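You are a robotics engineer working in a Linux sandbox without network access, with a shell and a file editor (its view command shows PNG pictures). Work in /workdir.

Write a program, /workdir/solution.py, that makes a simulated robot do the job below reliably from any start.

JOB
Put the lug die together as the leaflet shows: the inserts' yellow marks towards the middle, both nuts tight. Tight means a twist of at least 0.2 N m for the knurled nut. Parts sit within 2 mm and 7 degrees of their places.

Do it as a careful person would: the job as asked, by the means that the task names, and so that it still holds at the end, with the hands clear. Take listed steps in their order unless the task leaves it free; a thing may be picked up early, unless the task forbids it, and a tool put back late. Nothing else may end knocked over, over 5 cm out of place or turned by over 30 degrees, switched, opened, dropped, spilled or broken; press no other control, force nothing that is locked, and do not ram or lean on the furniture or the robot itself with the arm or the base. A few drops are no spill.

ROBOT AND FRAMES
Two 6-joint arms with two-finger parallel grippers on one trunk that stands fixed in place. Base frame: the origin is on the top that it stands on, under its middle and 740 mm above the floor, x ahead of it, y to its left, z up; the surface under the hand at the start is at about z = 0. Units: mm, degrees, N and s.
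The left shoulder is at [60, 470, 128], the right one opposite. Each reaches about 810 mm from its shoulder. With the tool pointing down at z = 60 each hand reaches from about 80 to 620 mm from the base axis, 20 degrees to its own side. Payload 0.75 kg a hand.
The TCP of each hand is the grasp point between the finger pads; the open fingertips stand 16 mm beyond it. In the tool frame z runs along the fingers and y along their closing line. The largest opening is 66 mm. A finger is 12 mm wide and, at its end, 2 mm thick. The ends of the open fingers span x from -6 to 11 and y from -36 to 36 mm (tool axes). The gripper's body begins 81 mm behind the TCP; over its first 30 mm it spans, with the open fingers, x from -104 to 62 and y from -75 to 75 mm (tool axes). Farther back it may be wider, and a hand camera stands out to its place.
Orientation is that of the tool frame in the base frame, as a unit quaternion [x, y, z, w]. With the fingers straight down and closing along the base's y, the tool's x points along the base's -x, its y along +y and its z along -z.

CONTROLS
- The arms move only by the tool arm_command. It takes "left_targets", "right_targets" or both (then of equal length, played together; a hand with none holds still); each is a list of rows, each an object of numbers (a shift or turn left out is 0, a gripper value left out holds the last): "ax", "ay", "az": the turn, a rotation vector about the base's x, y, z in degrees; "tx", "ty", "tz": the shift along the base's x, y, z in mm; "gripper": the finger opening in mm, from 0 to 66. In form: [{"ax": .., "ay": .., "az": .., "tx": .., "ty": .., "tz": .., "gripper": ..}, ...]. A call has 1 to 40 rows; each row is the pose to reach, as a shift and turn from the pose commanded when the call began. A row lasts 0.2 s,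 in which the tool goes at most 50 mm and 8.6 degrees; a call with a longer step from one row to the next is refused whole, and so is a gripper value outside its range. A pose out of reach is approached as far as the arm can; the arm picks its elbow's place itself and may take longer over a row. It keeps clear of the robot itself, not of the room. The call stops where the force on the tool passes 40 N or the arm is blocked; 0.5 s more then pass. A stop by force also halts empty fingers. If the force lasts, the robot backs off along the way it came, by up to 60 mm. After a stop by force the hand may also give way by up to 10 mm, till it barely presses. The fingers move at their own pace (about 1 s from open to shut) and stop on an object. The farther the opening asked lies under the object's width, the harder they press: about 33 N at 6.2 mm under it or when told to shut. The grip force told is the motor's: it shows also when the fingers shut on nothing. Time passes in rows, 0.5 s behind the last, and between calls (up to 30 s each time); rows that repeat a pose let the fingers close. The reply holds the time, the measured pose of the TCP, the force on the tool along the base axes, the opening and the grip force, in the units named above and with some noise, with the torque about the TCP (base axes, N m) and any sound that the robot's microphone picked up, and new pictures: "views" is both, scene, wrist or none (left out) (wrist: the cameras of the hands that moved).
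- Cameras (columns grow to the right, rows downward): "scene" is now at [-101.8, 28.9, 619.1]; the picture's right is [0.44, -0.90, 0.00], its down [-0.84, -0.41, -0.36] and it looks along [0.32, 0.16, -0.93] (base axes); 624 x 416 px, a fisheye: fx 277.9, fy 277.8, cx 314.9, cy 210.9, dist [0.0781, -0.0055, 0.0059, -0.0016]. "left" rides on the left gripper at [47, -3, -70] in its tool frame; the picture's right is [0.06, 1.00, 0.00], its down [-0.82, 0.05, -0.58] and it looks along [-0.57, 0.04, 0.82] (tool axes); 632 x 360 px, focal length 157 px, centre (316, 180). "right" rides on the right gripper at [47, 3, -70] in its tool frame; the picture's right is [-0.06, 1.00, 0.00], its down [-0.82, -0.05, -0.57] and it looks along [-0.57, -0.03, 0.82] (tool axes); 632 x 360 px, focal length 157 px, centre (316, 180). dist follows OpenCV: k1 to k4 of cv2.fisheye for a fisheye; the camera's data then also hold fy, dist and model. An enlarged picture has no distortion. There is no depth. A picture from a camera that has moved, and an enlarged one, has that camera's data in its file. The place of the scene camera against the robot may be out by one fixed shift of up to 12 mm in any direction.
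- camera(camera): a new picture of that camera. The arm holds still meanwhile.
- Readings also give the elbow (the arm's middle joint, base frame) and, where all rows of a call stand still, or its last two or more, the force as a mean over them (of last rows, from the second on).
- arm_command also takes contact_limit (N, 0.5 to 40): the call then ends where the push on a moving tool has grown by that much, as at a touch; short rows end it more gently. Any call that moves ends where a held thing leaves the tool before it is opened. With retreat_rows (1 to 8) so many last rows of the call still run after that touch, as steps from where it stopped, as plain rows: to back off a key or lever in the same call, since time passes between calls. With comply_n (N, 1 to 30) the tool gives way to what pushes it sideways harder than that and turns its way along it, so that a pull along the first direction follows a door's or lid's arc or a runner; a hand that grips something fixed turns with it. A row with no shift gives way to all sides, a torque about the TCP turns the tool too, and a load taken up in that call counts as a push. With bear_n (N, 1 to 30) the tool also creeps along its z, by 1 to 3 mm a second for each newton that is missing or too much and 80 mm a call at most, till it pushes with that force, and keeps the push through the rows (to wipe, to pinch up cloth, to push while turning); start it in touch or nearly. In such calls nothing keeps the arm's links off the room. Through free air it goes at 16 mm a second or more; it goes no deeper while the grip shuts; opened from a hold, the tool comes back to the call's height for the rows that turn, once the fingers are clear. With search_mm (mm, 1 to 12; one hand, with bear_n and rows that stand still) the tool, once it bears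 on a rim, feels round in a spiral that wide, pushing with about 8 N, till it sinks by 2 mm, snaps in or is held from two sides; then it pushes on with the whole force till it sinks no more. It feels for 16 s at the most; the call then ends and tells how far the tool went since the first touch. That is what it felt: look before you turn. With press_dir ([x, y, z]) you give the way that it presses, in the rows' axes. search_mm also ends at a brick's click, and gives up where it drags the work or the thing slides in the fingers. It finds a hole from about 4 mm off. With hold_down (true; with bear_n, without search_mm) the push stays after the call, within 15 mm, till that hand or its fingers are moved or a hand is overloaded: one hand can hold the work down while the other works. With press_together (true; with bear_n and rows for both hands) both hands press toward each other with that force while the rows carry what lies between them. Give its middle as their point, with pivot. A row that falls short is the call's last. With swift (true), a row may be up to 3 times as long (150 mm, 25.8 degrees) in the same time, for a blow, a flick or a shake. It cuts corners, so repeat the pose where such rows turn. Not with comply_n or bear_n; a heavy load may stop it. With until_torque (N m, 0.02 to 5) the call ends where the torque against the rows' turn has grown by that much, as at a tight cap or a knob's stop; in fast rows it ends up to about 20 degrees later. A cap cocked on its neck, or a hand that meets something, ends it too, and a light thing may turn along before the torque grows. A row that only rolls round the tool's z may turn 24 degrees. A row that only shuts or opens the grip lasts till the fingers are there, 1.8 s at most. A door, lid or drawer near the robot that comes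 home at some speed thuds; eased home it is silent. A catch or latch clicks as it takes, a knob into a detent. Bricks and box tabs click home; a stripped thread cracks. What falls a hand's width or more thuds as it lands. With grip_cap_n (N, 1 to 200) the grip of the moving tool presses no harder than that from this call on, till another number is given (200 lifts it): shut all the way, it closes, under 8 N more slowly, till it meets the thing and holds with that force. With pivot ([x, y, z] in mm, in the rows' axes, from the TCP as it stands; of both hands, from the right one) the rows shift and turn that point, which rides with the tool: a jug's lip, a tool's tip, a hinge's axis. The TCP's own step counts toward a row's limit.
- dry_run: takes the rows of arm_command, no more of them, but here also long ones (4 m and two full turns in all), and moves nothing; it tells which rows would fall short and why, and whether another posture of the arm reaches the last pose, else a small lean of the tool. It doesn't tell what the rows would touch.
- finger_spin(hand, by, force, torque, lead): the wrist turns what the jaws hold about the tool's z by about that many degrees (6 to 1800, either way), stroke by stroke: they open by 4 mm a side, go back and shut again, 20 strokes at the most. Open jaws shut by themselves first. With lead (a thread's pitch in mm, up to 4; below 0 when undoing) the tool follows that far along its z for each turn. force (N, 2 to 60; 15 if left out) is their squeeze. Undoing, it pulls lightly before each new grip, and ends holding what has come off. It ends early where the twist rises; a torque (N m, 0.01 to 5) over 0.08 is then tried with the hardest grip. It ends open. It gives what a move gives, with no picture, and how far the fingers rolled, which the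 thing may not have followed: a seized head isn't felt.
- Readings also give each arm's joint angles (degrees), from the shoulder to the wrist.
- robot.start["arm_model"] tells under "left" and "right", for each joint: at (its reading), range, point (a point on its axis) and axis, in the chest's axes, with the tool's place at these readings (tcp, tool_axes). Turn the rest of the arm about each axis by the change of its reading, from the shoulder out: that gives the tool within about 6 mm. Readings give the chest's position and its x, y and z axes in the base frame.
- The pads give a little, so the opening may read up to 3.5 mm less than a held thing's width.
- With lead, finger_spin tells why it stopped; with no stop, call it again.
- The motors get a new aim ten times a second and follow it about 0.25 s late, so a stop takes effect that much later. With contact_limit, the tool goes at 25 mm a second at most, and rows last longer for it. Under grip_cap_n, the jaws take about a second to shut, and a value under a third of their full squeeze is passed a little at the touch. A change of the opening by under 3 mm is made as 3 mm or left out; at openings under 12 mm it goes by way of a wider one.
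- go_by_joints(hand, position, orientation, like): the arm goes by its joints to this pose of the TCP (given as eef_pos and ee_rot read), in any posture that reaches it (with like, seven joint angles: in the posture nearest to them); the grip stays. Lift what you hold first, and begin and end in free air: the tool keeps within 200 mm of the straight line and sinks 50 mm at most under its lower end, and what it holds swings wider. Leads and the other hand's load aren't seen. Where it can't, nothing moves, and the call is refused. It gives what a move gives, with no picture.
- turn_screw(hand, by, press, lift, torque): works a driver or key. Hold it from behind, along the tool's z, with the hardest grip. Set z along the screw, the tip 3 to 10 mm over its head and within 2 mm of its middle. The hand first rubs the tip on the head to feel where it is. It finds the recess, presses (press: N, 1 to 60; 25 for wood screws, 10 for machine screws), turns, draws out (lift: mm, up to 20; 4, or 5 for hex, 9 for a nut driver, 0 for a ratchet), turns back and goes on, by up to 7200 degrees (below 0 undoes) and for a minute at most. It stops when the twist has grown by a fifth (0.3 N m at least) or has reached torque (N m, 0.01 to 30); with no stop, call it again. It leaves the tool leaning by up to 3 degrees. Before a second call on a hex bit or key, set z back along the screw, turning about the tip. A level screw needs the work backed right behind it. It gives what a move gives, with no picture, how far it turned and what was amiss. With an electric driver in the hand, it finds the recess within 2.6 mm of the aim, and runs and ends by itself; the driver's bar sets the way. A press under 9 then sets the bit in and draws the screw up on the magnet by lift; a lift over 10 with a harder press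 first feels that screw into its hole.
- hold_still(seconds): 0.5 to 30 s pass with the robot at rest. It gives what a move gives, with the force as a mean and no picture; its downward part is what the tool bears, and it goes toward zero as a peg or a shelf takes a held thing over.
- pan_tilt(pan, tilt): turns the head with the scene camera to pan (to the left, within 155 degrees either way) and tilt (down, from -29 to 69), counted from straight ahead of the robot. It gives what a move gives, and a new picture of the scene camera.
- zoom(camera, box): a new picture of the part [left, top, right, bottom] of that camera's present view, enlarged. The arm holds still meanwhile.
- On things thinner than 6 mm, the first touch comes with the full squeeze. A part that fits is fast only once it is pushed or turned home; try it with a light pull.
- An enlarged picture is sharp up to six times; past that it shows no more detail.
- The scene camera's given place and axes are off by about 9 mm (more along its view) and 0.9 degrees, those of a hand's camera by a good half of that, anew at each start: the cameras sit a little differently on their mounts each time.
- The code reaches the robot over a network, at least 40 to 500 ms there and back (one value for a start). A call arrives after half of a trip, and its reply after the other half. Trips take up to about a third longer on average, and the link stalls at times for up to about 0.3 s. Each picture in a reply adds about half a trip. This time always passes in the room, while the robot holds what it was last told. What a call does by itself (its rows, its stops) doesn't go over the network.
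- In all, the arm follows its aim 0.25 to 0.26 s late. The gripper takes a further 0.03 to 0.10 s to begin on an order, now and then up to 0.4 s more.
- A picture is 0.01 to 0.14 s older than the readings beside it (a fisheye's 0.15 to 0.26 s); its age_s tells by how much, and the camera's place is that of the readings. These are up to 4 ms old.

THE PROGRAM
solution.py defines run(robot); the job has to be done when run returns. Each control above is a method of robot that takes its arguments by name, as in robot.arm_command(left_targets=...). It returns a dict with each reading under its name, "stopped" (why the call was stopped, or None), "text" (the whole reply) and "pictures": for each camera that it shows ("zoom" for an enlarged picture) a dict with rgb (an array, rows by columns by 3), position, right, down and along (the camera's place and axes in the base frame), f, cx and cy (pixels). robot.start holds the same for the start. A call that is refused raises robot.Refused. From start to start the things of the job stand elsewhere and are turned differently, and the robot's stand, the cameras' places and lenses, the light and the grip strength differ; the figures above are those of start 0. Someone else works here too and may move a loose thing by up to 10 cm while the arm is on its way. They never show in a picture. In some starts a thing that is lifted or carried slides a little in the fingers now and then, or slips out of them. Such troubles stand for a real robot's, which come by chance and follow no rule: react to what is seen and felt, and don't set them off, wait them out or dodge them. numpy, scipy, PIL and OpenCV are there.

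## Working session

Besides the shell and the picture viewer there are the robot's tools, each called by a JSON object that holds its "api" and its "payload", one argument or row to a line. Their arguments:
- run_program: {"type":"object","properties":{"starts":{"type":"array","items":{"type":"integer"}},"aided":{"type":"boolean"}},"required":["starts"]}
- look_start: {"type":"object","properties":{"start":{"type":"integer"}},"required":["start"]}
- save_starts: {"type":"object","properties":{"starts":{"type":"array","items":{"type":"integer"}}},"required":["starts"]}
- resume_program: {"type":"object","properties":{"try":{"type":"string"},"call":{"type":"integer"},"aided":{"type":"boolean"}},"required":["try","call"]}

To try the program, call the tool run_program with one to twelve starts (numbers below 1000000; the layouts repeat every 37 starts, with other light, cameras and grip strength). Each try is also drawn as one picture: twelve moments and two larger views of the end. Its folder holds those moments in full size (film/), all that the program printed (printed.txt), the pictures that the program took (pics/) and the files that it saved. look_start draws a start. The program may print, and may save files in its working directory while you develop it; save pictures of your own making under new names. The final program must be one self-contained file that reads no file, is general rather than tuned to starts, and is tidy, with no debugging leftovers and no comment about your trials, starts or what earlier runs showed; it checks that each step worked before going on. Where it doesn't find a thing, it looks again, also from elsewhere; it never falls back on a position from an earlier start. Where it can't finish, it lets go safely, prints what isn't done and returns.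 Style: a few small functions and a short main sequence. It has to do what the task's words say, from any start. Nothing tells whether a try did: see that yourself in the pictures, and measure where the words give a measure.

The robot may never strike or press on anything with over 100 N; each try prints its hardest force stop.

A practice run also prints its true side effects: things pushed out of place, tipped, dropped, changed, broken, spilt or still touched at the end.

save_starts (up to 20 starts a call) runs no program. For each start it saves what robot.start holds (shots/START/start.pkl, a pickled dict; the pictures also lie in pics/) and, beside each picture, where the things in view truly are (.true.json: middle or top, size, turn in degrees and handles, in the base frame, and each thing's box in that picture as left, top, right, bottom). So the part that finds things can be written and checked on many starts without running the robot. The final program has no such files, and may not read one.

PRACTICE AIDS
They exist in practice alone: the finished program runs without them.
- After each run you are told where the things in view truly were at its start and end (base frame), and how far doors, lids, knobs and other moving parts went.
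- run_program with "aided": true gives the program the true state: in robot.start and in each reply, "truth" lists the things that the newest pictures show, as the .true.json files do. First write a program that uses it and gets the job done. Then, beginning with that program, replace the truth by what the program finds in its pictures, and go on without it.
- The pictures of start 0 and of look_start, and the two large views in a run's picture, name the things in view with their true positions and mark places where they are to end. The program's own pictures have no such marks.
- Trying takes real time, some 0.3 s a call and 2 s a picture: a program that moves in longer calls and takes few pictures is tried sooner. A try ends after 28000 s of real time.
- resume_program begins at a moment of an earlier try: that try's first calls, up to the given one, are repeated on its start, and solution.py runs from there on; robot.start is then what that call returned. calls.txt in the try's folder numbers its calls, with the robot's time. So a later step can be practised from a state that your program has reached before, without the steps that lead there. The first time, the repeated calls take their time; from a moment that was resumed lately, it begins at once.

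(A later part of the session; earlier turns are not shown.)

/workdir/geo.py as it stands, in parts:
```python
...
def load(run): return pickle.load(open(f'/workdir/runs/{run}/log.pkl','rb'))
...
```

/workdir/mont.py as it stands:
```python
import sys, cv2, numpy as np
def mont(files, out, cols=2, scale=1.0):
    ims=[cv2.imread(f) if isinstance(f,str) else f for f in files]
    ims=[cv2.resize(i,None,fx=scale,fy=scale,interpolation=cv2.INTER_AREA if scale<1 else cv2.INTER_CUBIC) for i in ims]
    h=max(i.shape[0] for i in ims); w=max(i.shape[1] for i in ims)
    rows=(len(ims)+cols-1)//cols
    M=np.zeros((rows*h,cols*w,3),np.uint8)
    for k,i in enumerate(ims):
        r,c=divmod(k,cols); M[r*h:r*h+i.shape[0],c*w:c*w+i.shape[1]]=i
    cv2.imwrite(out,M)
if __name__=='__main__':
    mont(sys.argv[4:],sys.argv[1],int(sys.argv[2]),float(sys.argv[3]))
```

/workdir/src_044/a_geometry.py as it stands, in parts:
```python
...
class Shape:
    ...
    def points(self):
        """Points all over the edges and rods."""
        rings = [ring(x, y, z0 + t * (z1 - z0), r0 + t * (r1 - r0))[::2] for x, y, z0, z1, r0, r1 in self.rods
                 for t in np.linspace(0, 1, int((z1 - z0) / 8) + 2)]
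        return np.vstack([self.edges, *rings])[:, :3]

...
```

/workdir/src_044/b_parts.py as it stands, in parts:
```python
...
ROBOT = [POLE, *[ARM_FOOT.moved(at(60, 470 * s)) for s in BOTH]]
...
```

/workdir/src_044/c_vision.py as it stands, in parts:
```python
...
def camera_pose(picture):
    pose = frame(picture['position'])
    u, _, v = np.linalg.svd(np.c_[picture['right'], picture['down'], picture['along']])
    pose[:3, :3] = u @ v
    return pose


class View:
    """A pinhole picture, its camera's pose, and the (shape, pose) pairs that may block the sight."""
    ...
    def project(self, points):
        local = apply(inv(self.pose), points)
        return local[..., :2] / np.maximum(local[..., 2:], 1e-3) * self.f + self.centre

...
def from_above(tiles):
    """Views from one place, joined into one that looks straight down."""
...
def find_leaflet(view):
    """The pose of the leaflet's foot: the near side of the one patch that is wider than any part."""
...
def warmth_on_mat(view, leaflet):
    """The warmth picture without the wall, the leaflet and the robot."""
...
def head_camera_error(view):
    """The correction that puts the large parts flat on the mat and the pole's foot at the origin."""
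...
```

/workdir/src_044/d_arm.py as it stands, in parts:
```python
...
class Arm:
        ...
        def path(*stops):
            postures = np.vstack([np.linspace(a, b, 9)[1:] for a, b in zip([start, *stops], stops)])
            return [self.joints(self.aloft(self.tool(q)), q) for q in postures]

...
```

```bash
cd /workdir; cat > fm.py <<'E'
from off import *
import json
def pic(f):
    j=json.load(open(f[:-3]+'json')); j['rgb']=cv2.imread(f)[...,::-1].copy(); return j
def maps(run):
    fs=sorted(glob.glob(f'runs/{run}/pics/*_scene.png'),key=lambda f:int(os.path.basename(f).split('_')[0])); out=[]
    for f in fs[1:]:
        n=int(os.path.basename(f).split('_')[0]); t=[f'runs/{run}/pics/{n+i:03d}_zoom.png' for i in range(1,13)]
        if all(map(os.path.exists,t)): out.append((n,t))
    return out
def build(t): return from_above([View(p,camera_pose(p)) for p in map(pic,t)])
E
python3 - <<'E'
from fm import *
m=maps('044_start27'); v=build(m[0][1]); e=head_camera_error(v); v.pose=e@v.pose; leaf=find_leaflet(v); w=warmth_on_mat(v,leaf)
a=v.rgb[...,::-1].copy()
for sh in ROBOT:
    hull=cv2.convexHull(v.project(sh.points()).astype('i4')); cv2.polylines(a,[hull],True,(0,0,255),1)
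m2=maps('044_start34'); print([x[0] for x in m2]); v2=build(m2[-1][1]); b=v2.rgb[...,::-1]
cv2.imwrite('t.png',np.hstack([a[500:1170,800:],b[200:870,700:1500]]))
E
```

```text
[155, 257, 270, 283, 309, 322, 335, 361, 374, 387, 413, 426, 439]
```

View /workdir/t.png

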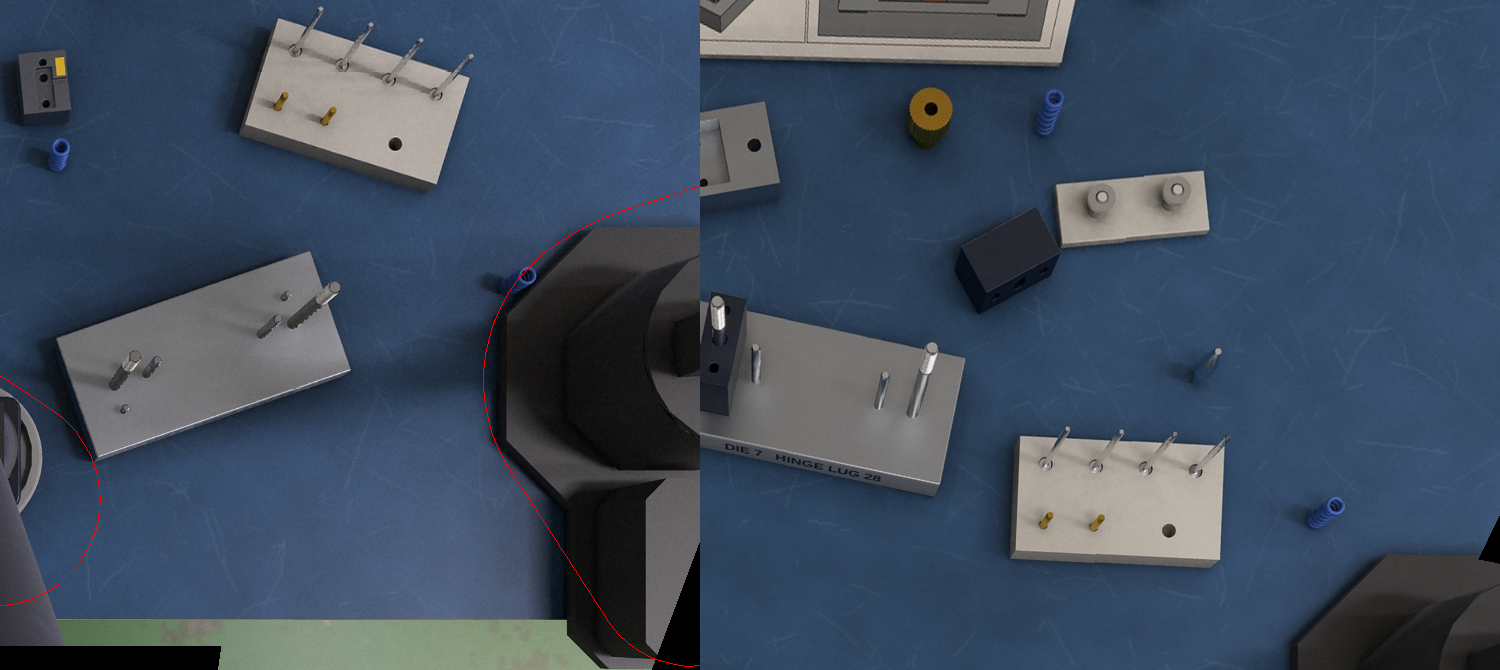

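```bash
cd /workdir; ls; wc -l src/*
```

```text
__pycache__
an1.py
an2.py
an3.py
an4.py
an5.py
an6.py
an7.py
baseT.pkl
bias.py
bias2.py
cal.pkl
cal.py
cs.py
dev.py
dr.py
dr2.py
dr3.py
ed.py
ep.py
fd.py
fin.sh
final_044.py
fm.py
fr.py
ft.py
fz.py
geo.py
gs.py
hl.py
ho.py
hp.py
hp2.py
hs.py
hv.py
hz.py
id1.py
id2.py
k1.py
k2.py
k3.py
kin.py
m1.py
m2.py
m3.py
m4.py
m5.py
m6.py
m7.py
mk.sh
mm.py
mont.py
mp.py
nu.py
nv.py
nw.py
nx.py
ny.py
nz.py
o1.pkl
o1.py
o2.py
o3.py
o4.py
o5.py
o_a.txt
o_b.txt
off.py
pics
pl1.py
pl2.py
plot.py
rb.py
runs
s1.py
s2.py
s3.py
s4.py
s5.py
shots
sl.py
so.py
solution.py
src
src_023
src_024
src_028
src_031
src_033
src_037
src_038
src_044
start0
sw.py
sw2.py
sw3.py
t.png
t1.py
t2.py
t3.py
t4.py
tr.py
v
vis.py
vp.py
vq.py
w1.py
w2.py
w3.py
wg.py
x1.py
x2.py
x3.py
x4.py
x5.py
x6.py
x7.py
x9.py
  190 src/a_geometry.py
  126 src/b_parts.py
  259 src/c_vision.py
  305 src/d_arm.py
  632 src/e_job.py
  139 src/z_dev.py
 1651 total
```

```bash
cd /workdir; cat src/a_geometry.py src/b_parts.py
```

```text
"""Puts the lug die together in the leaflet's order.

The head camera maps the table, each arm is calibrated by looking at a large part, and every
pick and placement is aimed by fitting edge models of the parts to the hand camera's pictures.
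Units are mm and degrees; a pose is a 4 x 4 matrix, and a part's frame lies in its underside.
"""
from contextlib import suppress
from dataclasses import dataclass
from itertools import groupby, islice, product

import cv2
import numpy as np
from numpy.linalg import inv, norm
from scipy.optimize import least_squares
from scipy.spatial.transform import Rotation


class Trouble(Exception):
    """A step did not go as intended."""


# ---------------------------------------------------------------- poses

def frame(position=(0, 0, 0), turn=(0, 0, 0)):
    pose = np.eye(4)
    pose[:3, :3] = cv2.Rodrigues(np.radians(np.array(turn, float)))[0]
    pose[:3, 3] = position
    return pose


def at(x=0, y=0, z=0, yaw=0):
    return frame((x, y, z), (0, 0, yaw))


def twist(six):
    return frame(six[:3], six[3:])


def untwist(pose):
    return np.r_[pose[:3, 3], np.degrees(cv2.Rodrigues(pose[:3, :3].copy())[0].ravel())]


def apply(pose, points):
    return np.asarray(points, float) @ pose[:3, :3].T + pose[:3, 3]


def between(start, end):
    """Shift and turn from one pose to another, in the outer frame's axes."""
    return np.r_[end[:3, 3] - start[:3, 3], untwist(end @ inv(start))[3:]]


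def shifted(pose, six):
    out = frame(turn=six[3:]) @ pose
    out[:3, 3] = pose[:3, 3] + six[:3]
    return out


def raised(pose, height):
    return at(z=height) @ pose


def beyond(vector, zone):
    """What is left of the vector outside a zone round nought."""
    return vector * max(0, 1 - zone / (norm(vector) + 1e-9))


def level(pose, z=0):
    return at(pose[0, 3], pose[1, 3], z, np.degrees(np.arctan2(pose[1, 0], pose[0, 0])))


DOWN = frame(turn=(0, 180, 0))


# ---------------------------------------------------------------- shapes

def line(a, b, step=2.0):
    """Edge samples as rows of point and direction."""
    a, b = np.array(a, float), np.array(b, float)
    n = max(2, round(norm(b - a) / step))
    return np.c_[a + np.outer((np.arange(n) + .5) / n, b - a), np.tile((b - a) / norm(b - a), (n, 1))]


def ring(x, y, z, r):
    a = np.linspace(0, 2 * np.pi, int(16 + 2 * r), endpoint=False)
    return np.c_[x + r * np.cos(a), y + r * np.sin(a), z + 0 * a, -np.sin(a), np.cos(a), 0 * a]


def corners(z, length, width, x=0, y=0):
    return [(x + i * length / 2, y + j * width / 2, z) for i, j in ((1, 1), (-1, 1), (-1, -1), (1, -1))]


def loop(points, step=2.0):
    return np.vstack([line(points[i - 1], point, step) for i, point in enumerate(points)])


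def cuboid(length, width, height):
    low, high = corners(0, length, width), corners(height, length, width)
    return np.vstack([loop(low, 4), loop(high), *map(line, low, high)])


def block(x0, x1, y0, y1, z0, z1):
    """A convex solid: planes whose rows times (x, y, z, 1) are all negative inside."""
    return np.c_[np.r_[np.eye(3), -np.eye(3)], [-x1, -y1, -z1, x0, y0, z0]]


def slab(length, width, height):
    return block(-length / 2, length / 2, -width / 2, width / 2, 0, height)


class Shape:
    """Edges, convex solids, and upright rods given as (x, y, z0, z1, r0, r1)."""

    def __init__(self, edges=(), solids=(), rods=()):
        self.edges = np.vstack([np.zeros((0, 6)), *edges])
        self.solids, self.rods = list(solids), list(rods)

    def __add__(self, other):
        return Shape([self.edges, other.edges], self.solids + other.solids, self.rods + other.rods)

    def moved(self, pose):
        edges = np.c_[apply(pose, self.edges[:, :3]), self.edges[:, 3:] @ pose[:3, :3].T]
        rods = [(*apply(pose, (x, y, z0)), apply(pose, (x, y, z1))[2], r0, r1)
                for x, y, z0, z1, r0, r1 in self.rods]
        return Shape([edges], [planes @ inv(pose) for planes in self.solids], rods)

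    def points(self):
        """Points all over the edges and rods."""
        rings = [ring(x, y, z0 + t * (z1 - z0), r0 + t * (r1 - r0))[::2] for x, y, z0, z1, r0, r1 in self.rods
                 for t in np.linspace(0, 1, int((z1 - z0) / 8) + 2)]
        return np.vstack([self.edges, *rings])[:, :3]

    def outline(self, eye):
        """The edges, and the rods' flanks as seen from the eye."""
        out = [self.edges]
        for x, y, z0, z1, r0, r1 in self.rods:
            cos = (r0 + (r1 - r0) * (eye[2] - z0) / (z1 - z0)) / (np.hypot(eye[0] - x, eye[1] - y) + 1e-6)
            for side in (1, -1) if abs(cos) < .97 else ():
                a = np.arctan2(eye[1] - y, eye[0] - x) + side * np.arccos(cos)
                out.append(line((x + r0 * np.cos(a), y + r0 * np.sin(a), z0),
                                (x + r1 * np.cos(a), y + r1 * np.sin(a), z1), 1.5))
        return np.vstack(out)

    def hides(self, points, eye, slack=.2):
        rays = eye - points + 1e-7
        hidden = np.zeros(len(points), bool)
        for planes in self.solids:
            rate = rays @ planes[:, :3].T
            t = -(points @ planes[:, :3].T + planes[:, 3] + slack) / rate
            hidden |= np.where(rate < 0, t, 0).max(1) < np.where(rate > 0, t, 1).min(1)
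        for x, y, z0, z1, r0, r1 in self.rods:
            a, b = (z0 + slack - points[:, 2]) / rays[:, 2], (z1 - slack - points[:, 2]) / rays[:, 2]
            first, last = np.maximum(np.minimum(a, b), 0), np.minimum(np.maximum(a, b), 1)
            off = points[:, :2] - (x, y)
            t = np.clip(-(off * rays[:, :2]).sum(1) / (rays[:, :2] ** 2).sum(1), first, last)
            radius = r0 + (r1 - r0) * (points[:, 2] + t * rays[:, 2] - z0) / (z1 - z0) - slack
            hidden |= (first < last) & (norm(off + t[:, None] * rays[:, :2], axis=1) < radius)
        return hidden

    def distance(self, points):
        """About how near the points come to the solids; negative inside."""
        return min((points @ planes[:, :3].T + planes[:, 3]).max(1).min(initial=99) for planes in self.solids)


def plate(length, width, height, *edges, rods=()):
    return Shape([cuboid(length, width, height), *edges], [slab(length, width, height)], rods)


def turned(*steps, rings=()):
    """A round part from (z0, z1, r0, r1) sections and (z, r) rims."""
    return Shape([ring(0, 0, z, r) for z, r in rings], rods=[(0, 0, *step) for step in steps])


TIP, PAD = 15.5, 3.0  # the fingertips' z and the pads' middle x, in the tool frame


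def fingers(gap, margin=0.0):
    solids = []
    for s in (1, -1):
        planes = np.array([(0, -s, 0, gap / 2), (0, s, .43, -gap / 2 - 1.5 - .43 * TIP), (0, s, 0, -gap / 2 - 25),
                           (1, 0, .2, -8.5 - .2 * TIP), (-1, 0, .36, -2.5 - .36 * TIP), (0, 0, 1, -TIP), (0, 0, -1, -85)])
        solids.append(planes / norm(planes[:, :3], axis=1, keepdims=True) - (0, 0, 0, margin))
    return Shape(solids=solids)


PALM = Shape(solids=[block(-36, 34, -60, 60, -85, -48), block(-28, 28, -75, 75, -112, -80),
                     block(28, 62, -14, 14, -100, -66), block(-104, -28, -32, 32, -150, -103),
                     block(-36, 36, -36, 36, -240, -110)])
OPEN_HAND = PALM + fingers(66)


# ---------------------------------------------------------------- the parts

BOTH = (1, -1)
PIN_PLACES = [(26.5 * i, 13 * j) for i, j in product(BOTH, BOTH)]
BASE_TOP, POCKET = 17.0, 7.0
GREY, DARK, BRASS, BLUE = (.33, 1.1), (.2, .75), (1.3, 9), (-9, -.18)
ROUND, HALF_TURN, ONE_WAY = range(0, 360, 15), (0, 180), (0,)


@dataclass
class Kind:
    shape: Shape
    turns: tuple          # turns about z that leave it the same
    face: tuple = None    # length, width and height of the face by which it is found on the mat
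    tone: tuple = None    # that face's range of log red/blue, counted from the mat's
    count: int = 1
    width: float = 0      # between the fingers
    tips: float = 0       # height of the fingertips over its underside when held
    mass: float = 0       # kg

    def span(self, grasp):
        """The width between the fingers, which may also close along its length."""
        return self.width if abs(grasp[1, 1]) > .5 else self.face[0]

    def opening(self, grasp=DOWN):
        return min(66., max(13., self.span(grasp) + 10.))

    @property
    def large(self):
        return bool(self.face) and self.face[0] >= 100

    @property
    def hover(self):
        """How far the hand rises from a grip for the fingertips to be well over the part."""
        return self.shape.points()[:, 2].max() - self.tips + 24

    def grasps(self, crosswise):
        """The ways to hold it, as (lean about the closing line, tool pose in its frame)."""
        spins = HALF_TURN if self.turns is ONE_WAY else ONE_WAY
        if crosswise and self.turns is not ROUND and self.face[0] < 50:
            spins = range(0, 360, 90)
        for lean, spin in product((0, 15, -15, 30, -30), spins):
            lift = 5.5 * abs(np.sin(np.radians(lean))) * (self.tips > 0)
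            yield lean, at(z=self.tips + lift, yaw=spin) @ frame(turn=(0, lean, 0)) @ DOWN @ at(-PAD, 0, -TIP)


def base_shape():
    uprights = [(s * x, s * y, top, r, tip) for s in BOTH for x, y, top, r, tip in
                ((63, 0, 86, 3.95, 3.1), (40.5, 0, 51, 2.9, 2.2), (63, 18, 25.5, 2.4, 1.45))]
    return plate(180, 85, BASE_TOP, *[ring(x, y, top, tip) for x, y, top, _, tip in uprights],
                 rods=[(x, y, BASE_TOP, top - 1.2, r, r) for x, y, top, r, _ in uprights])


def holder_shape():
    edges = [cuboid(150, 54, 14), loop(corners(14, 86, 43)), *[ring(63 * s, 0, 14, 4.4) for s in BOTH],
             *[ring(x, y, POCKET, 2.7) for x, y in PIN_PLACES]]
    return Shape(edges, [slab(150, 54, POCKET), block(43, 75, -27, 27, 0, 14), block(-75, -43, -27, 27, 0, 14),
                         block(-75, 75, 21.5, 27, 0, 14), block(-75, 75, -27, -21.5, 0, 14)])


def insert_shape():
    edges = [cuboid(31.65, 40.65, 16), ring(0, 13, 16, 2.6), ring(0, -13, 13, 2.6), ring(0, 4.4, 13, 2.85),
             loop(corners(16, 12, 29.6, 0, -3.8)), loop(corners(16, 6.2, 12.4, 11.8, 9.3), 1)]
    return Shape(edges, [slab(32, 41, 13), block(6, 16, -20.5, 20.5, 0, 16), block(-16, -6, -20.5, 20.5, 0, 16)])


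KINDS = {
    'die base': Kind(base_shape(), HALF_TURN, (180, 85, BASE_TOP), GREY),
    'pin stand': Kind(plate(135, 75, 14, *[ring(-49.5 + 33 * i, 20, 14, 4.6) for i in range(4)],
                            *[ring(-49.5 + 33 * i, -20, 14, 2.9) for i in range(2)], ring(35, -20, 14, 4.5)),
                      ONE_WAY, (135, 75, 14), GREY),
    'holder plate': Kind(holder_shape(), HALF_TURN, (150, 54, 14), GREY, 1, 54, 2, .67),
    'ejector plate': Kind(plate(99.75, 49.75, 10, *[ring(40.5 * s, 0, 10, 3.3) for s in BOTH],
                                *[ring(x, y, 10, 4.4) for x, y in PIN_PLACES]),
                          HALF_TURN, (100, 50, 10), BRASS, 1, 50, 1.5, .4),
    'washer rest': Kind(plate(100, 40, 4.7, rods=[(25 * s, 0, 4.7, 14, 5, 5) for s in BOTH]),
                        HALF_TURN, (100, 40, 4), GREY),
    'insert': Kind(insert_shape(), ONE_WAY, (32, 41, 16), (.33, 9), 2, 41, 9, .15),
    'rail': Kind(plate(21.45, 55.45, 34, ring(0, 0, 34, 4.4), *[ring(0, 18 * s, 34, 2.9) for s in BOTH]),
                 HALF_TURN, (22, 56, 34), DARK, 2, 56, 16, .3),
    'runner block': Kind(plate(19.75, 40.75, 16, ring(0, 0, 16, 4.4)), HALF_TURN, (20, 41, 16), BRASS, 1, 41, 9, .1),
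    'nut': Kind(turned((0, 12, 8, 8), (12, 22, 13.6, 13.6), rings=[(22, 13.85), (22, 4.3), (12, 13.85)]),
                ROUND, (27, 27, 22), BRASS, 2, 27, 11),
    'spring': Kind(turned((1, 22, 6, 6), rings=[(22.5, 6.1), (22.5, 3.6), (1, 6.1)]),
                   ROUND, (12, 12, 20), BLUE, 2, 12, 14.5),
    'sprue cone': Kind(turned(rings=[(30.6, 2)]), ROUND, (4, 4, 30), (.3, 1.1), 1, 12, 11),
    'ejector pin': Kind(turned((.5, 7, 3.95, 3.95), (7, 50, 2, 2), rings=[(7, 3.95), (.5, 3.95), (51, 1.35)]),
                        ROUND, width=4, tips=24),
    'core pin': Kind(turned((1, 5, 2.3, 2.3), (18, 23, 2.3, 2.3), rings=[(24, 1.7), (.8, 2.3)]), ROUND, width=5, tips=15),
    'washer': Kind(turned((0, 2, 8.95, 8.95), rings=[(2, 8.95), (2, 4.5)]), ROUND, width=17.5, tips=-4),
}
STOCK = {
    'pin stand': [('ejector pin', at(-49.5 + 33 * i, 20, 6)) for i in range(4)]
    + [('core pin', at(-49.5 + 33 * i, -20, 5)) for i in range(2)],
    'washer rest': [('washer', at(25 * s, 0, 14)) for s in BOTH],
}
LEAFLET = Shape([line((.51 * z, -210, z), (.51 * z, 210, z), 8) for z in range(0, 266, 12)])
LEAFLET_RIM = Shape([loop([(0, -210, 0), (0, 210, 0), (135, 210, 265), (135, -210, 265)], 4)])
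POLE_FOOT = Shape([ring(6, 0, 4, 53.5)])
POLE = POLE_FOOT + Shape([ring(6, 0, 45, 50), *[ring(6 - .2 * z, 0, z, 28) for z in range(50, 400, 12)]])
ARM_FOOT = Shape([ring(0, 0, 0, 112), ring(0, 0, 20, 112), ring(-130, 0, 40, 65)[::3],
                  *[ring(0, 0, z, 80)[::3] for z in range(30, 190, 15)]])
KEEP_OUT = Shape([ring(0, 0, z, np.interp(z, (30, 150), (130, 80)))[::4] for z in range(0, 190, 15)])  # round an arm's foot
WALL = Shape([line((0, -600, z), (0, 600, z), 20) for z in range(60, 330, 20)])
LEFT_WALL, BEHIND_LEAFLET = 572, 195  # the bench stands in a corner
ROBOT = [POLE, *[ARM_FOOT.moved(at(60, 470 * s)) for s in BOTH]]


class Thing:
    """A part on the mat, or in a host, in whose frame its place is then given."""

    def __init__(self, name, place, host=None):
        self.name, self.kind, self.place, self.host = name, KINDS[name], place, host
        self.guests = [Thing(guest, pose, self) for guest, pose in STOCK.get(name, ())]

    @property
    def pose(self):
        return self.host.pose @ self.place if self.host else self.place

    @property
    def shape(self):
        """With its guests. The runner block can slide in its pocket, so it only blocks the sight."""
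        shapes = [(guest.name, guest.kind.shape.moved(guest.place)) for guest in self.guests]
        return sum((Shape(solids=shape.solids) if name == 'runner block' else shape for name, shape in shapes), self.kind.shape)
```

```bash
cd /workdir; cat src/c_vision.py
```

```text
# ---------------------------------------------------------------- fitting shapes to pictures

def camera_pose(picture):
    pose = frame(picture['position'])
    u, _, v = np.linalg.svd(np.c_[picture['right'], picture['down'], picture['along']])
    pose[:3, :3] = u @ v
    return pose


class View:
    """A pinhole picture, its camera's pose, and the (shape, pose) pairs that may block the sight."""

    def __init__(self, picture, pose, blockers=()):
        self.rgb, self.f, self.pose, self.blockers = picture['rgb'], picture['f'], pose, list(blockers)
        self.centre = np.array([picture['cx'], picture['cy']]) - .5
        self.gradients = {}

    def project(self, points):
        local = apply(inv(self.pose), points)
        return local[..., :2] / np.maximum(local[..., 2:], 1e-3) * self.f + self.centre

    def ground(self, pixel, z):
        ray = self.pose[:3, :3] @ np.r_[(pixel - self.centre) / self.f, 1]
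        return self.pose[:3, 3] + ray * (z - self.pose[2, 3]) / ray[2]

    def contrast(self, pixels, normals, blur):
        """Edge strength across each normal, at a row of pixels for each."""
        if blur not in self.gradients:
            image = cv2.GaussianBlur(np.log(self.rgb.astype('f4') + 30), (0, 0), blur)
            self.gradients[blur] = [cv2.Sobel(image, cv2.CV_32F, *d, scale=5 * blur) for d in ((1, 0), (0, 1))]
        gx, gy = (cv2.remap(g, pixels.astype('f4'), None, cv2.INTER_LINEAR) for g in self.gradients[blur])
        nx, ny = normals.T.astype('f4')[..., None, None]
        return np.maximum(norm(gx * nx + gy * ny, axis=2) - .7 * norm(gx * ny - gy * nx, axis=2), 0)

    def visible(self, shape, pose):
        """The shape's edge points that show, with their pixels and the edges' normals there."""
        eye = self.pose[:3, 3]
        edges = shape.outline(apply(inv(pose), eye))
        pixels = self.project(apply(pose, edges[:, :3]))
        keep = ((pixels > 3) & (pixels < np.array(self.rgb.shape[1::-1]) - 4)).all(1)
        for other, place in [(shape, pose), *self.blockers]:
            keep[keep] = ~other.hides(apply(inv(place) @ pose, edges[keep, :3]), apply(inv(place), eye))
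        edges, pixels = edges[keep], pixels[keep]
        along = self.project(apply(pose, edges[:, :3] + .1 * edges[:, 3:])) - pixels
        return edges[:, :3], pixels, along[:, ::-1] * (1, -1) / (norm(along, axis=1, keepdims=True) + 1e-9)

    def nearest_edges(self, pixels, normals, reach):
        """For each pixel, the offset along its normal to an edge of the picture, and a weight."""
        t = np.linspace(-reach, reach, 2 * int(min(reach * 1.5, 20)) + 1)
        g = self.contrast(pixels[:, None] + t[:, None] * normals[:, None], normals, 1.0 if reach < 7 else 1.5)
        peak = (g[:, 1:-1] >= g[:, :-2]) & (g[:, 1:-1] > g[:, 2:])
        k = np.argmax(peak * g[:, 1:-1] / (g[:, 1:-1] + 2.5) * np.exp(-1.5 * (t[1:-1] / reach) ** 2), 1)
        i = np.arange(len(k))
        a, b, c = g[i, k], g[i, k + 1], g[i, k + 2]
        offset = t[k + 1] + (t[1] - t[0]) * np.clip((a - c) / np.minimum(2 * (a - 2 * b + c), -1e-6), -.5, .5)
        return offset, peak[i, k] * np.clip((b - .4) / 2, 0, 1)

    def sweep(self, shape, pose, reach, yaws=(0,)):
        """Slides the shape in its plane by up to reach mm; gives the pose that meets most edges."""
        scale = self.f / apply(inv(self.pose), pose[:3, 3])[2]
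        blur = max(1.5, round(reach * scale / 16))
        steps = np.arange(-reach, reach + .01, blur / scale)
        slides = np.array([(x, y, 0) for x, y in product(steps, steps) if np.hypot(x, y) <= reach])
        best, found = -1, pose
        for guess in (pose @ at(yaw=yaw) for yaw in yaws):
            points, _, normals = self.visible(shape, guess)
            if len(points) < 5:
                continue
            thin = slice(None, None, max(1, len(points) // 150))
            g = self.contrast(self.project(apply(guess, points[thin, None] + slides)), normals[thin], blur)
            score = (g / (g + 2.5)).mean(0) * (1 - .15 * (norm(slides, axis=1) / reach) ** 2)
            if score.max() > best:
                best, found = score.max(), guess @ at(*slides[score.argmax()])
        return found

    def fit(self, shape, prior, sigma, reach=0, yaws=(0,)):
        """The shape's pose near a prior (sigma: its doubt in the shape's axes), and the share of edges met."""
        pose = self.sweep(shape, prior, reach, yaws) if reach else prior
        belief = np.diag(1 / np.square(sigma))
        grain = max(1, self.f / norm(pose[:3, 3] - self.pose[:3, 3]) / 4.5)
        for span in np.array([12, 8, 6, 4, 3, 3]) * grain:
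            points, pixels, normals = self.visible(shape, pose)
            if len(points) < 5:
                return prior, 0.0
            offset, weight = self.nearest_edges(pixels, normals, span)
            slope = np.stack([((self.project(apply(pose @ twist(d * .01), points)) - pixels) * normals).sum(1) * 100
                              for d in np.eye(6)], 1)
            pull, step = belief @ untwist(inv(pose) @ prior), np.zeros(6)
            for scale in (span / 2, span / 3, span / 4, span / 4):
                w = weight / (1 + ((offset - slope @ step) / max(scale, .8 * grain)) ** 2) / max(2.5, span / 2 / grain) ** 2
                step = np.linalg.solve(slope.T @ (slope * w[:, None]) + belief, slope.T @ (w * offset) + pull)
            pose = pose @ twist(step)
        return pose, np.mean(weight * (np.abs(offset - slope @ step) < 1.5 * grain))

    def find(self, shape, prior, sigma, reach, enough):
        """Fits from guesses scattered round the prior until enough of the edges are met."""
        scatter, best = np.random.default_rng(0), (prior, 0.0)
        for attempt in range(12):
            guess = prior @ twist(scatter.normal(size=6) * sigma * .5 * (attempt > 0))
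            pose, _ = self.fit(shape, guess, sigma, reach, np.linspace(-.6, .6, 3) * sigma[5])
            best = max(best, self.fit(shape, pose, sigma, 3), key=lambda fit: fit[1])
            if best[1] > enough:
                break
        return best


# ---------------------------------------------------------------- mapping the table with the head camera

MAP_SCALE, MAP_FAR, MAP_NEAR, MAP_SIDE = 1.5, 660, -120, 500
ON_MAT, NEAR_MAT = (20, 20, .05, .02, .02, 10), (20, 20, 20, 1, 1, 10)


def fisheye_pixel(picture, point):
    local = apply(inv(camera_pose(picture)), point)
    angle = np.arctan2(norm(local[:2]), local[2])
    angle *= 1 + sum(k * angle ** (2 * i + 2) for i, k in enumerate(picture['dist']))
    return np.array([picture['cx'], picture['cy']]) + picture['f'] * angle * local[:2] / norm(local[:2])


def photograph_table(robot, pan):
    """A map of the mat from enlarged pictures of the head camera."""
    whole = robot.pan_tilt(pan=pan, tilt=64)['pictures']['scene']
    tiles, size = [], np.array(whole['rgb'].shape[1::-1])
    for x, y in product((20, 230, 480), (-340, -110, 110, 350)):
        u, v = np.clip(fisheye_pixel(whole, (x, y, 0)), 53, size - 53).astype(int).tolist()
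        tiles.append(robot.zoom(camera='scene', box=[u - 53, v - 53, u + 53, v + 53])['pictures']['zoom'])
    return from_above([View(tile, camera_pose(tile)) for tile in tiles])


def from_above(tiles):
    """Views from one place, joined into one that looks straight down."""
    x, y, z = tiles[0].pose[:3, 3]
    rgb = np.zeros((int((MAP_FAR - MAP_NEAR) * MAP_SCALE), int(2 * MAP_SIDE * MAP_SCALE), 3), 'u1')
    view = View(dict(rgb=rgb, f=z * MAP_SCALE, cx=(MAP_SIDE - y) * MAP_SCALE, cy=(MAP_FAR - x) * MAP_SCALE),
                at(x, y, z, 90) @ DOWN)
    square = corners(0, z / 2, z / 2, x + z / 2, y)
    for tile in tiles:
        warp = cv2.getPerspectiveTransform(tile.project(square).astype('f4'), view.project(square).astype('f4'))
        cv2.warpPerspective(tile.rgb, warp, rgb.shape[1::-1], rgb, cv2.INTER_LINEAR, cv2.BORDER_TRANSPARENT)
    return view


def warmth_of(view):
    """Log of red over blue, counted from the mat's."""
    logs = np.log(cv2.GaussianBlur(view.rgb.astype('f4'), (0, 0), 1) + 8)
    warmth, shown = logs[..., 0] - logs[..., 2], cv2.erode(view.rgb.max(2), np.ones((13, 13), 'u1')) > 0
    return (warmth - np.median(warmth[shown][::31])) * shown


def blank(warmth, view, shape, pose, margin=2):
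    hull = cv2.convexHull(np.clip(view.project(apply(pose, shape.points())), -9999, 9999).astype('i4'))
    cv2.fillConvexPoly(warmth, hull, 0)
    cv2.polylines(warmth, [hull], True, 0, int(2 * margin * MAP_SCALE))


def find_leaflet(view):
    """The pose of the leaflet's foot: the near side of the one patch that is wider than any part."""
    wide = cv2.morphologyEx((warmth_of(view) > .3).astype('u1'), cv2.MORPH_OPEN, np.ones((160, 160), 'u1'))
    wide[view.project((200, 0, 0))[1].astype(int):] = 0
    hull = cv2.approxPolyDP(cv2.convexHull(cv2.findNonZero(wide)), 8, True)[:, 0] if wide.any() else []
    points = [view.ground(pixel, 0) for pixel in hull]
    sides = [sorted((points[i - 1], b), key=lambda p: p[1]) for i, b in enumerate(points) if norm(points[i - 1] - b) > 300]
    if not sides:
        raise Trouble('the leaflet is not in sight')
    a, b = min(sides, key=lambda side: side[0][0] + side[1][0])
    guess = at(*(a + b) / 2, np.degrees(np.arctan2(a[0] - b[0], b[1] - a[1])))
    return level(view.fit(LEAFLET_RIM, guess, (20, 60, .05, .02, .02, 5), 70, range(-4, 5, 2))[0])


def warmth_on_mat(view, leaflet):
    """The warmth picture without the wall, the leaflet and the robot."""
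    warmth = warmth_of(view)
    wall = cv2.morphologyEx((warmth > .3).astype('u1'), cv2.MORPH_OPEN, np.ones((1, 400), 'u1'))
    warmth[wall > 0] = 0
    blank(warmth, view, LEAFLET, leaflet, 6)
    for shape in ROBOT:
        blank(warmth, view, shape, at(), 4)
    return warmth


def likely_places(view, warmth, kind):
    """Poses, best first, at which a patch of the kind's size and colour shows."""
    length, width, z = kind.face
    shrink = int(np.clip(width / 8, 1, 4))
    scale = view.f / (view.pose[2, 3] - z) / shrink
    patch = cv2.resize(((warmth > kind.tone[0]) & (warmth < kind.tone[1])).astype('f4'), None,
                       fx=1 / shrink, fy=1 / shrink, interpolation=cv2.INTER_AREA)
    half = int((np.hypot(length, width) / 2 + 6 + length / 25) * scale)
    v, u = np.mgrid[-half:half + 1, -half:half + 1] / scale
    yaws = [0] if kind.turns is ROUND else range(0, 180, 6)
    scores = []
    for a in np.radians(yaws):
        out = np.hypot(u, v) - width / 2 if kind.turns is ROUND else np.maximum(
            np.abs(v * np.cos(a) + u * np.sin(a)) - length / 2, np.abs(u * np.cos(a) - v * np.sin(a)) - width / 2)
        inside, around = out < 0, np.abs(out - 3.5 - length / 25) < 2
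        scores.append(cv2.filter2D(patch, -1, (inside / inside.sum() - around / around.sum()).astype('f4')))
    best, which = np.max(scores, 0), np.argmax(scores, 0)
    for _ in range(kind.count + 4):
        _, score, _, (u, v) = cv2.minMaxLoc(best)
        if score < .5:
            return
        yield at(*view.ground((np.array([u, v]) + .5) * shrink - .5, z)[:2], 0, yaws[which[v, u]]), score
        cv2.circle(best, (u, v), int(max(width, 14) * .8 * scale), 0, -1)


def find_parts(view, warmth, name, count, doubt=ON_MAT):
    """Up to count parts of this kind; what is found is blanked out of the warmth picture."""
    kind, fits, found = KINDS[name], [], []
    yaws = (0,) if kind.turns is ROUND else (-4, -2, 0, 2, 4)
    for guess, score in likely_places(view, warmth, kind):
        for flip in (0, 180) if kind.turns is ONE_WAY else (0,):
            pose, met = view.fit(kind.shape, guess @ at(yaw=flip), doubt, 3 + kind.face[0] / 10, yaws)
            fits.append((score + met, met, level(pose, pose[2, 3])))
    fits.sort(key=lambda fit: -fit[0])
    for total, met, pose in fits:
        apart = all(norm(pose[:3, 3] - thing.pose[:3, 3]) > max(kind.face[1], 10) for thing in found)
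        if total > 1.42 and met > .55 and apart and len(found) < count:
            found.append(Thing(name, pose))
            blank(warmth, view, found[-1].shape, pose)
    return found


def head_camera_error(view):
    """The correction that puts the large parts flat on the mat and the pole's foot at the origin."""
    warmth = warmth_on_mat(view, find_leaflet(view))
    spots = np.array([thing.pose[:3, 3] for name, kind in KINDS.items() if kind.large
                      for thing in find_parts(view, warmth, name, 1, NEAR_MAT)])
    if len(spots) < 3:
        raise Trouble('the large parts are not in sight')
    rows = np.r_[np.c_[spots[:, :2], np.ones(len(spots))], np.diag([80, 80, .1])]
    slope_x, slope_y, height = np.linalg.lstsq(rows, np.r_[spots[:, 2], 0, 0, 0], rcond=None)[0]
    flatten = frame((0, 0, -height), np.degrees([-slope_y, slope_x, 0]))
    foot, met = view.fit(POLE_FOOT, inv(flatten), ON_MAT, 30)
    return frame(-apply(flatten, foot[:3, 3]) * (1, 1, 0) * (met > .4)) @ flatten


def follow_die(view, warmth, die):
    """Finds the partly built die again, near where it was."""
    fits = []
    for reach, yaws in ((4, (0,)), (110, range(-24, 25, 4))):
        pose, _ = view.fit(die.shape, die.pose, ON_MAT, reach, yaws)
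        fits.append(view.fit(die.shape, pose, ON_MAT, 8, (-2, 0, 2)))
    pose, met = max(fits, key=lambda fit: fit[1])
    if met < .33:
        raise Trouble('the die is not in sight')
    die.place = level(pose)
    blank(warmth, view, die.shape, die.pose)
    return die


def read_table(view, leaflet, wanted, die=None):
    """The things on the mat; wanted tells how many of each kind to look for."""
    warmth = warmth_on_mat(view, leaflet)
    things = [follow_die(view, warmth, die)] if die else []
    for name, count in wanted.items():
        things += find_parts(view, warmth, name, count) if count > 0 else []
    return things
```

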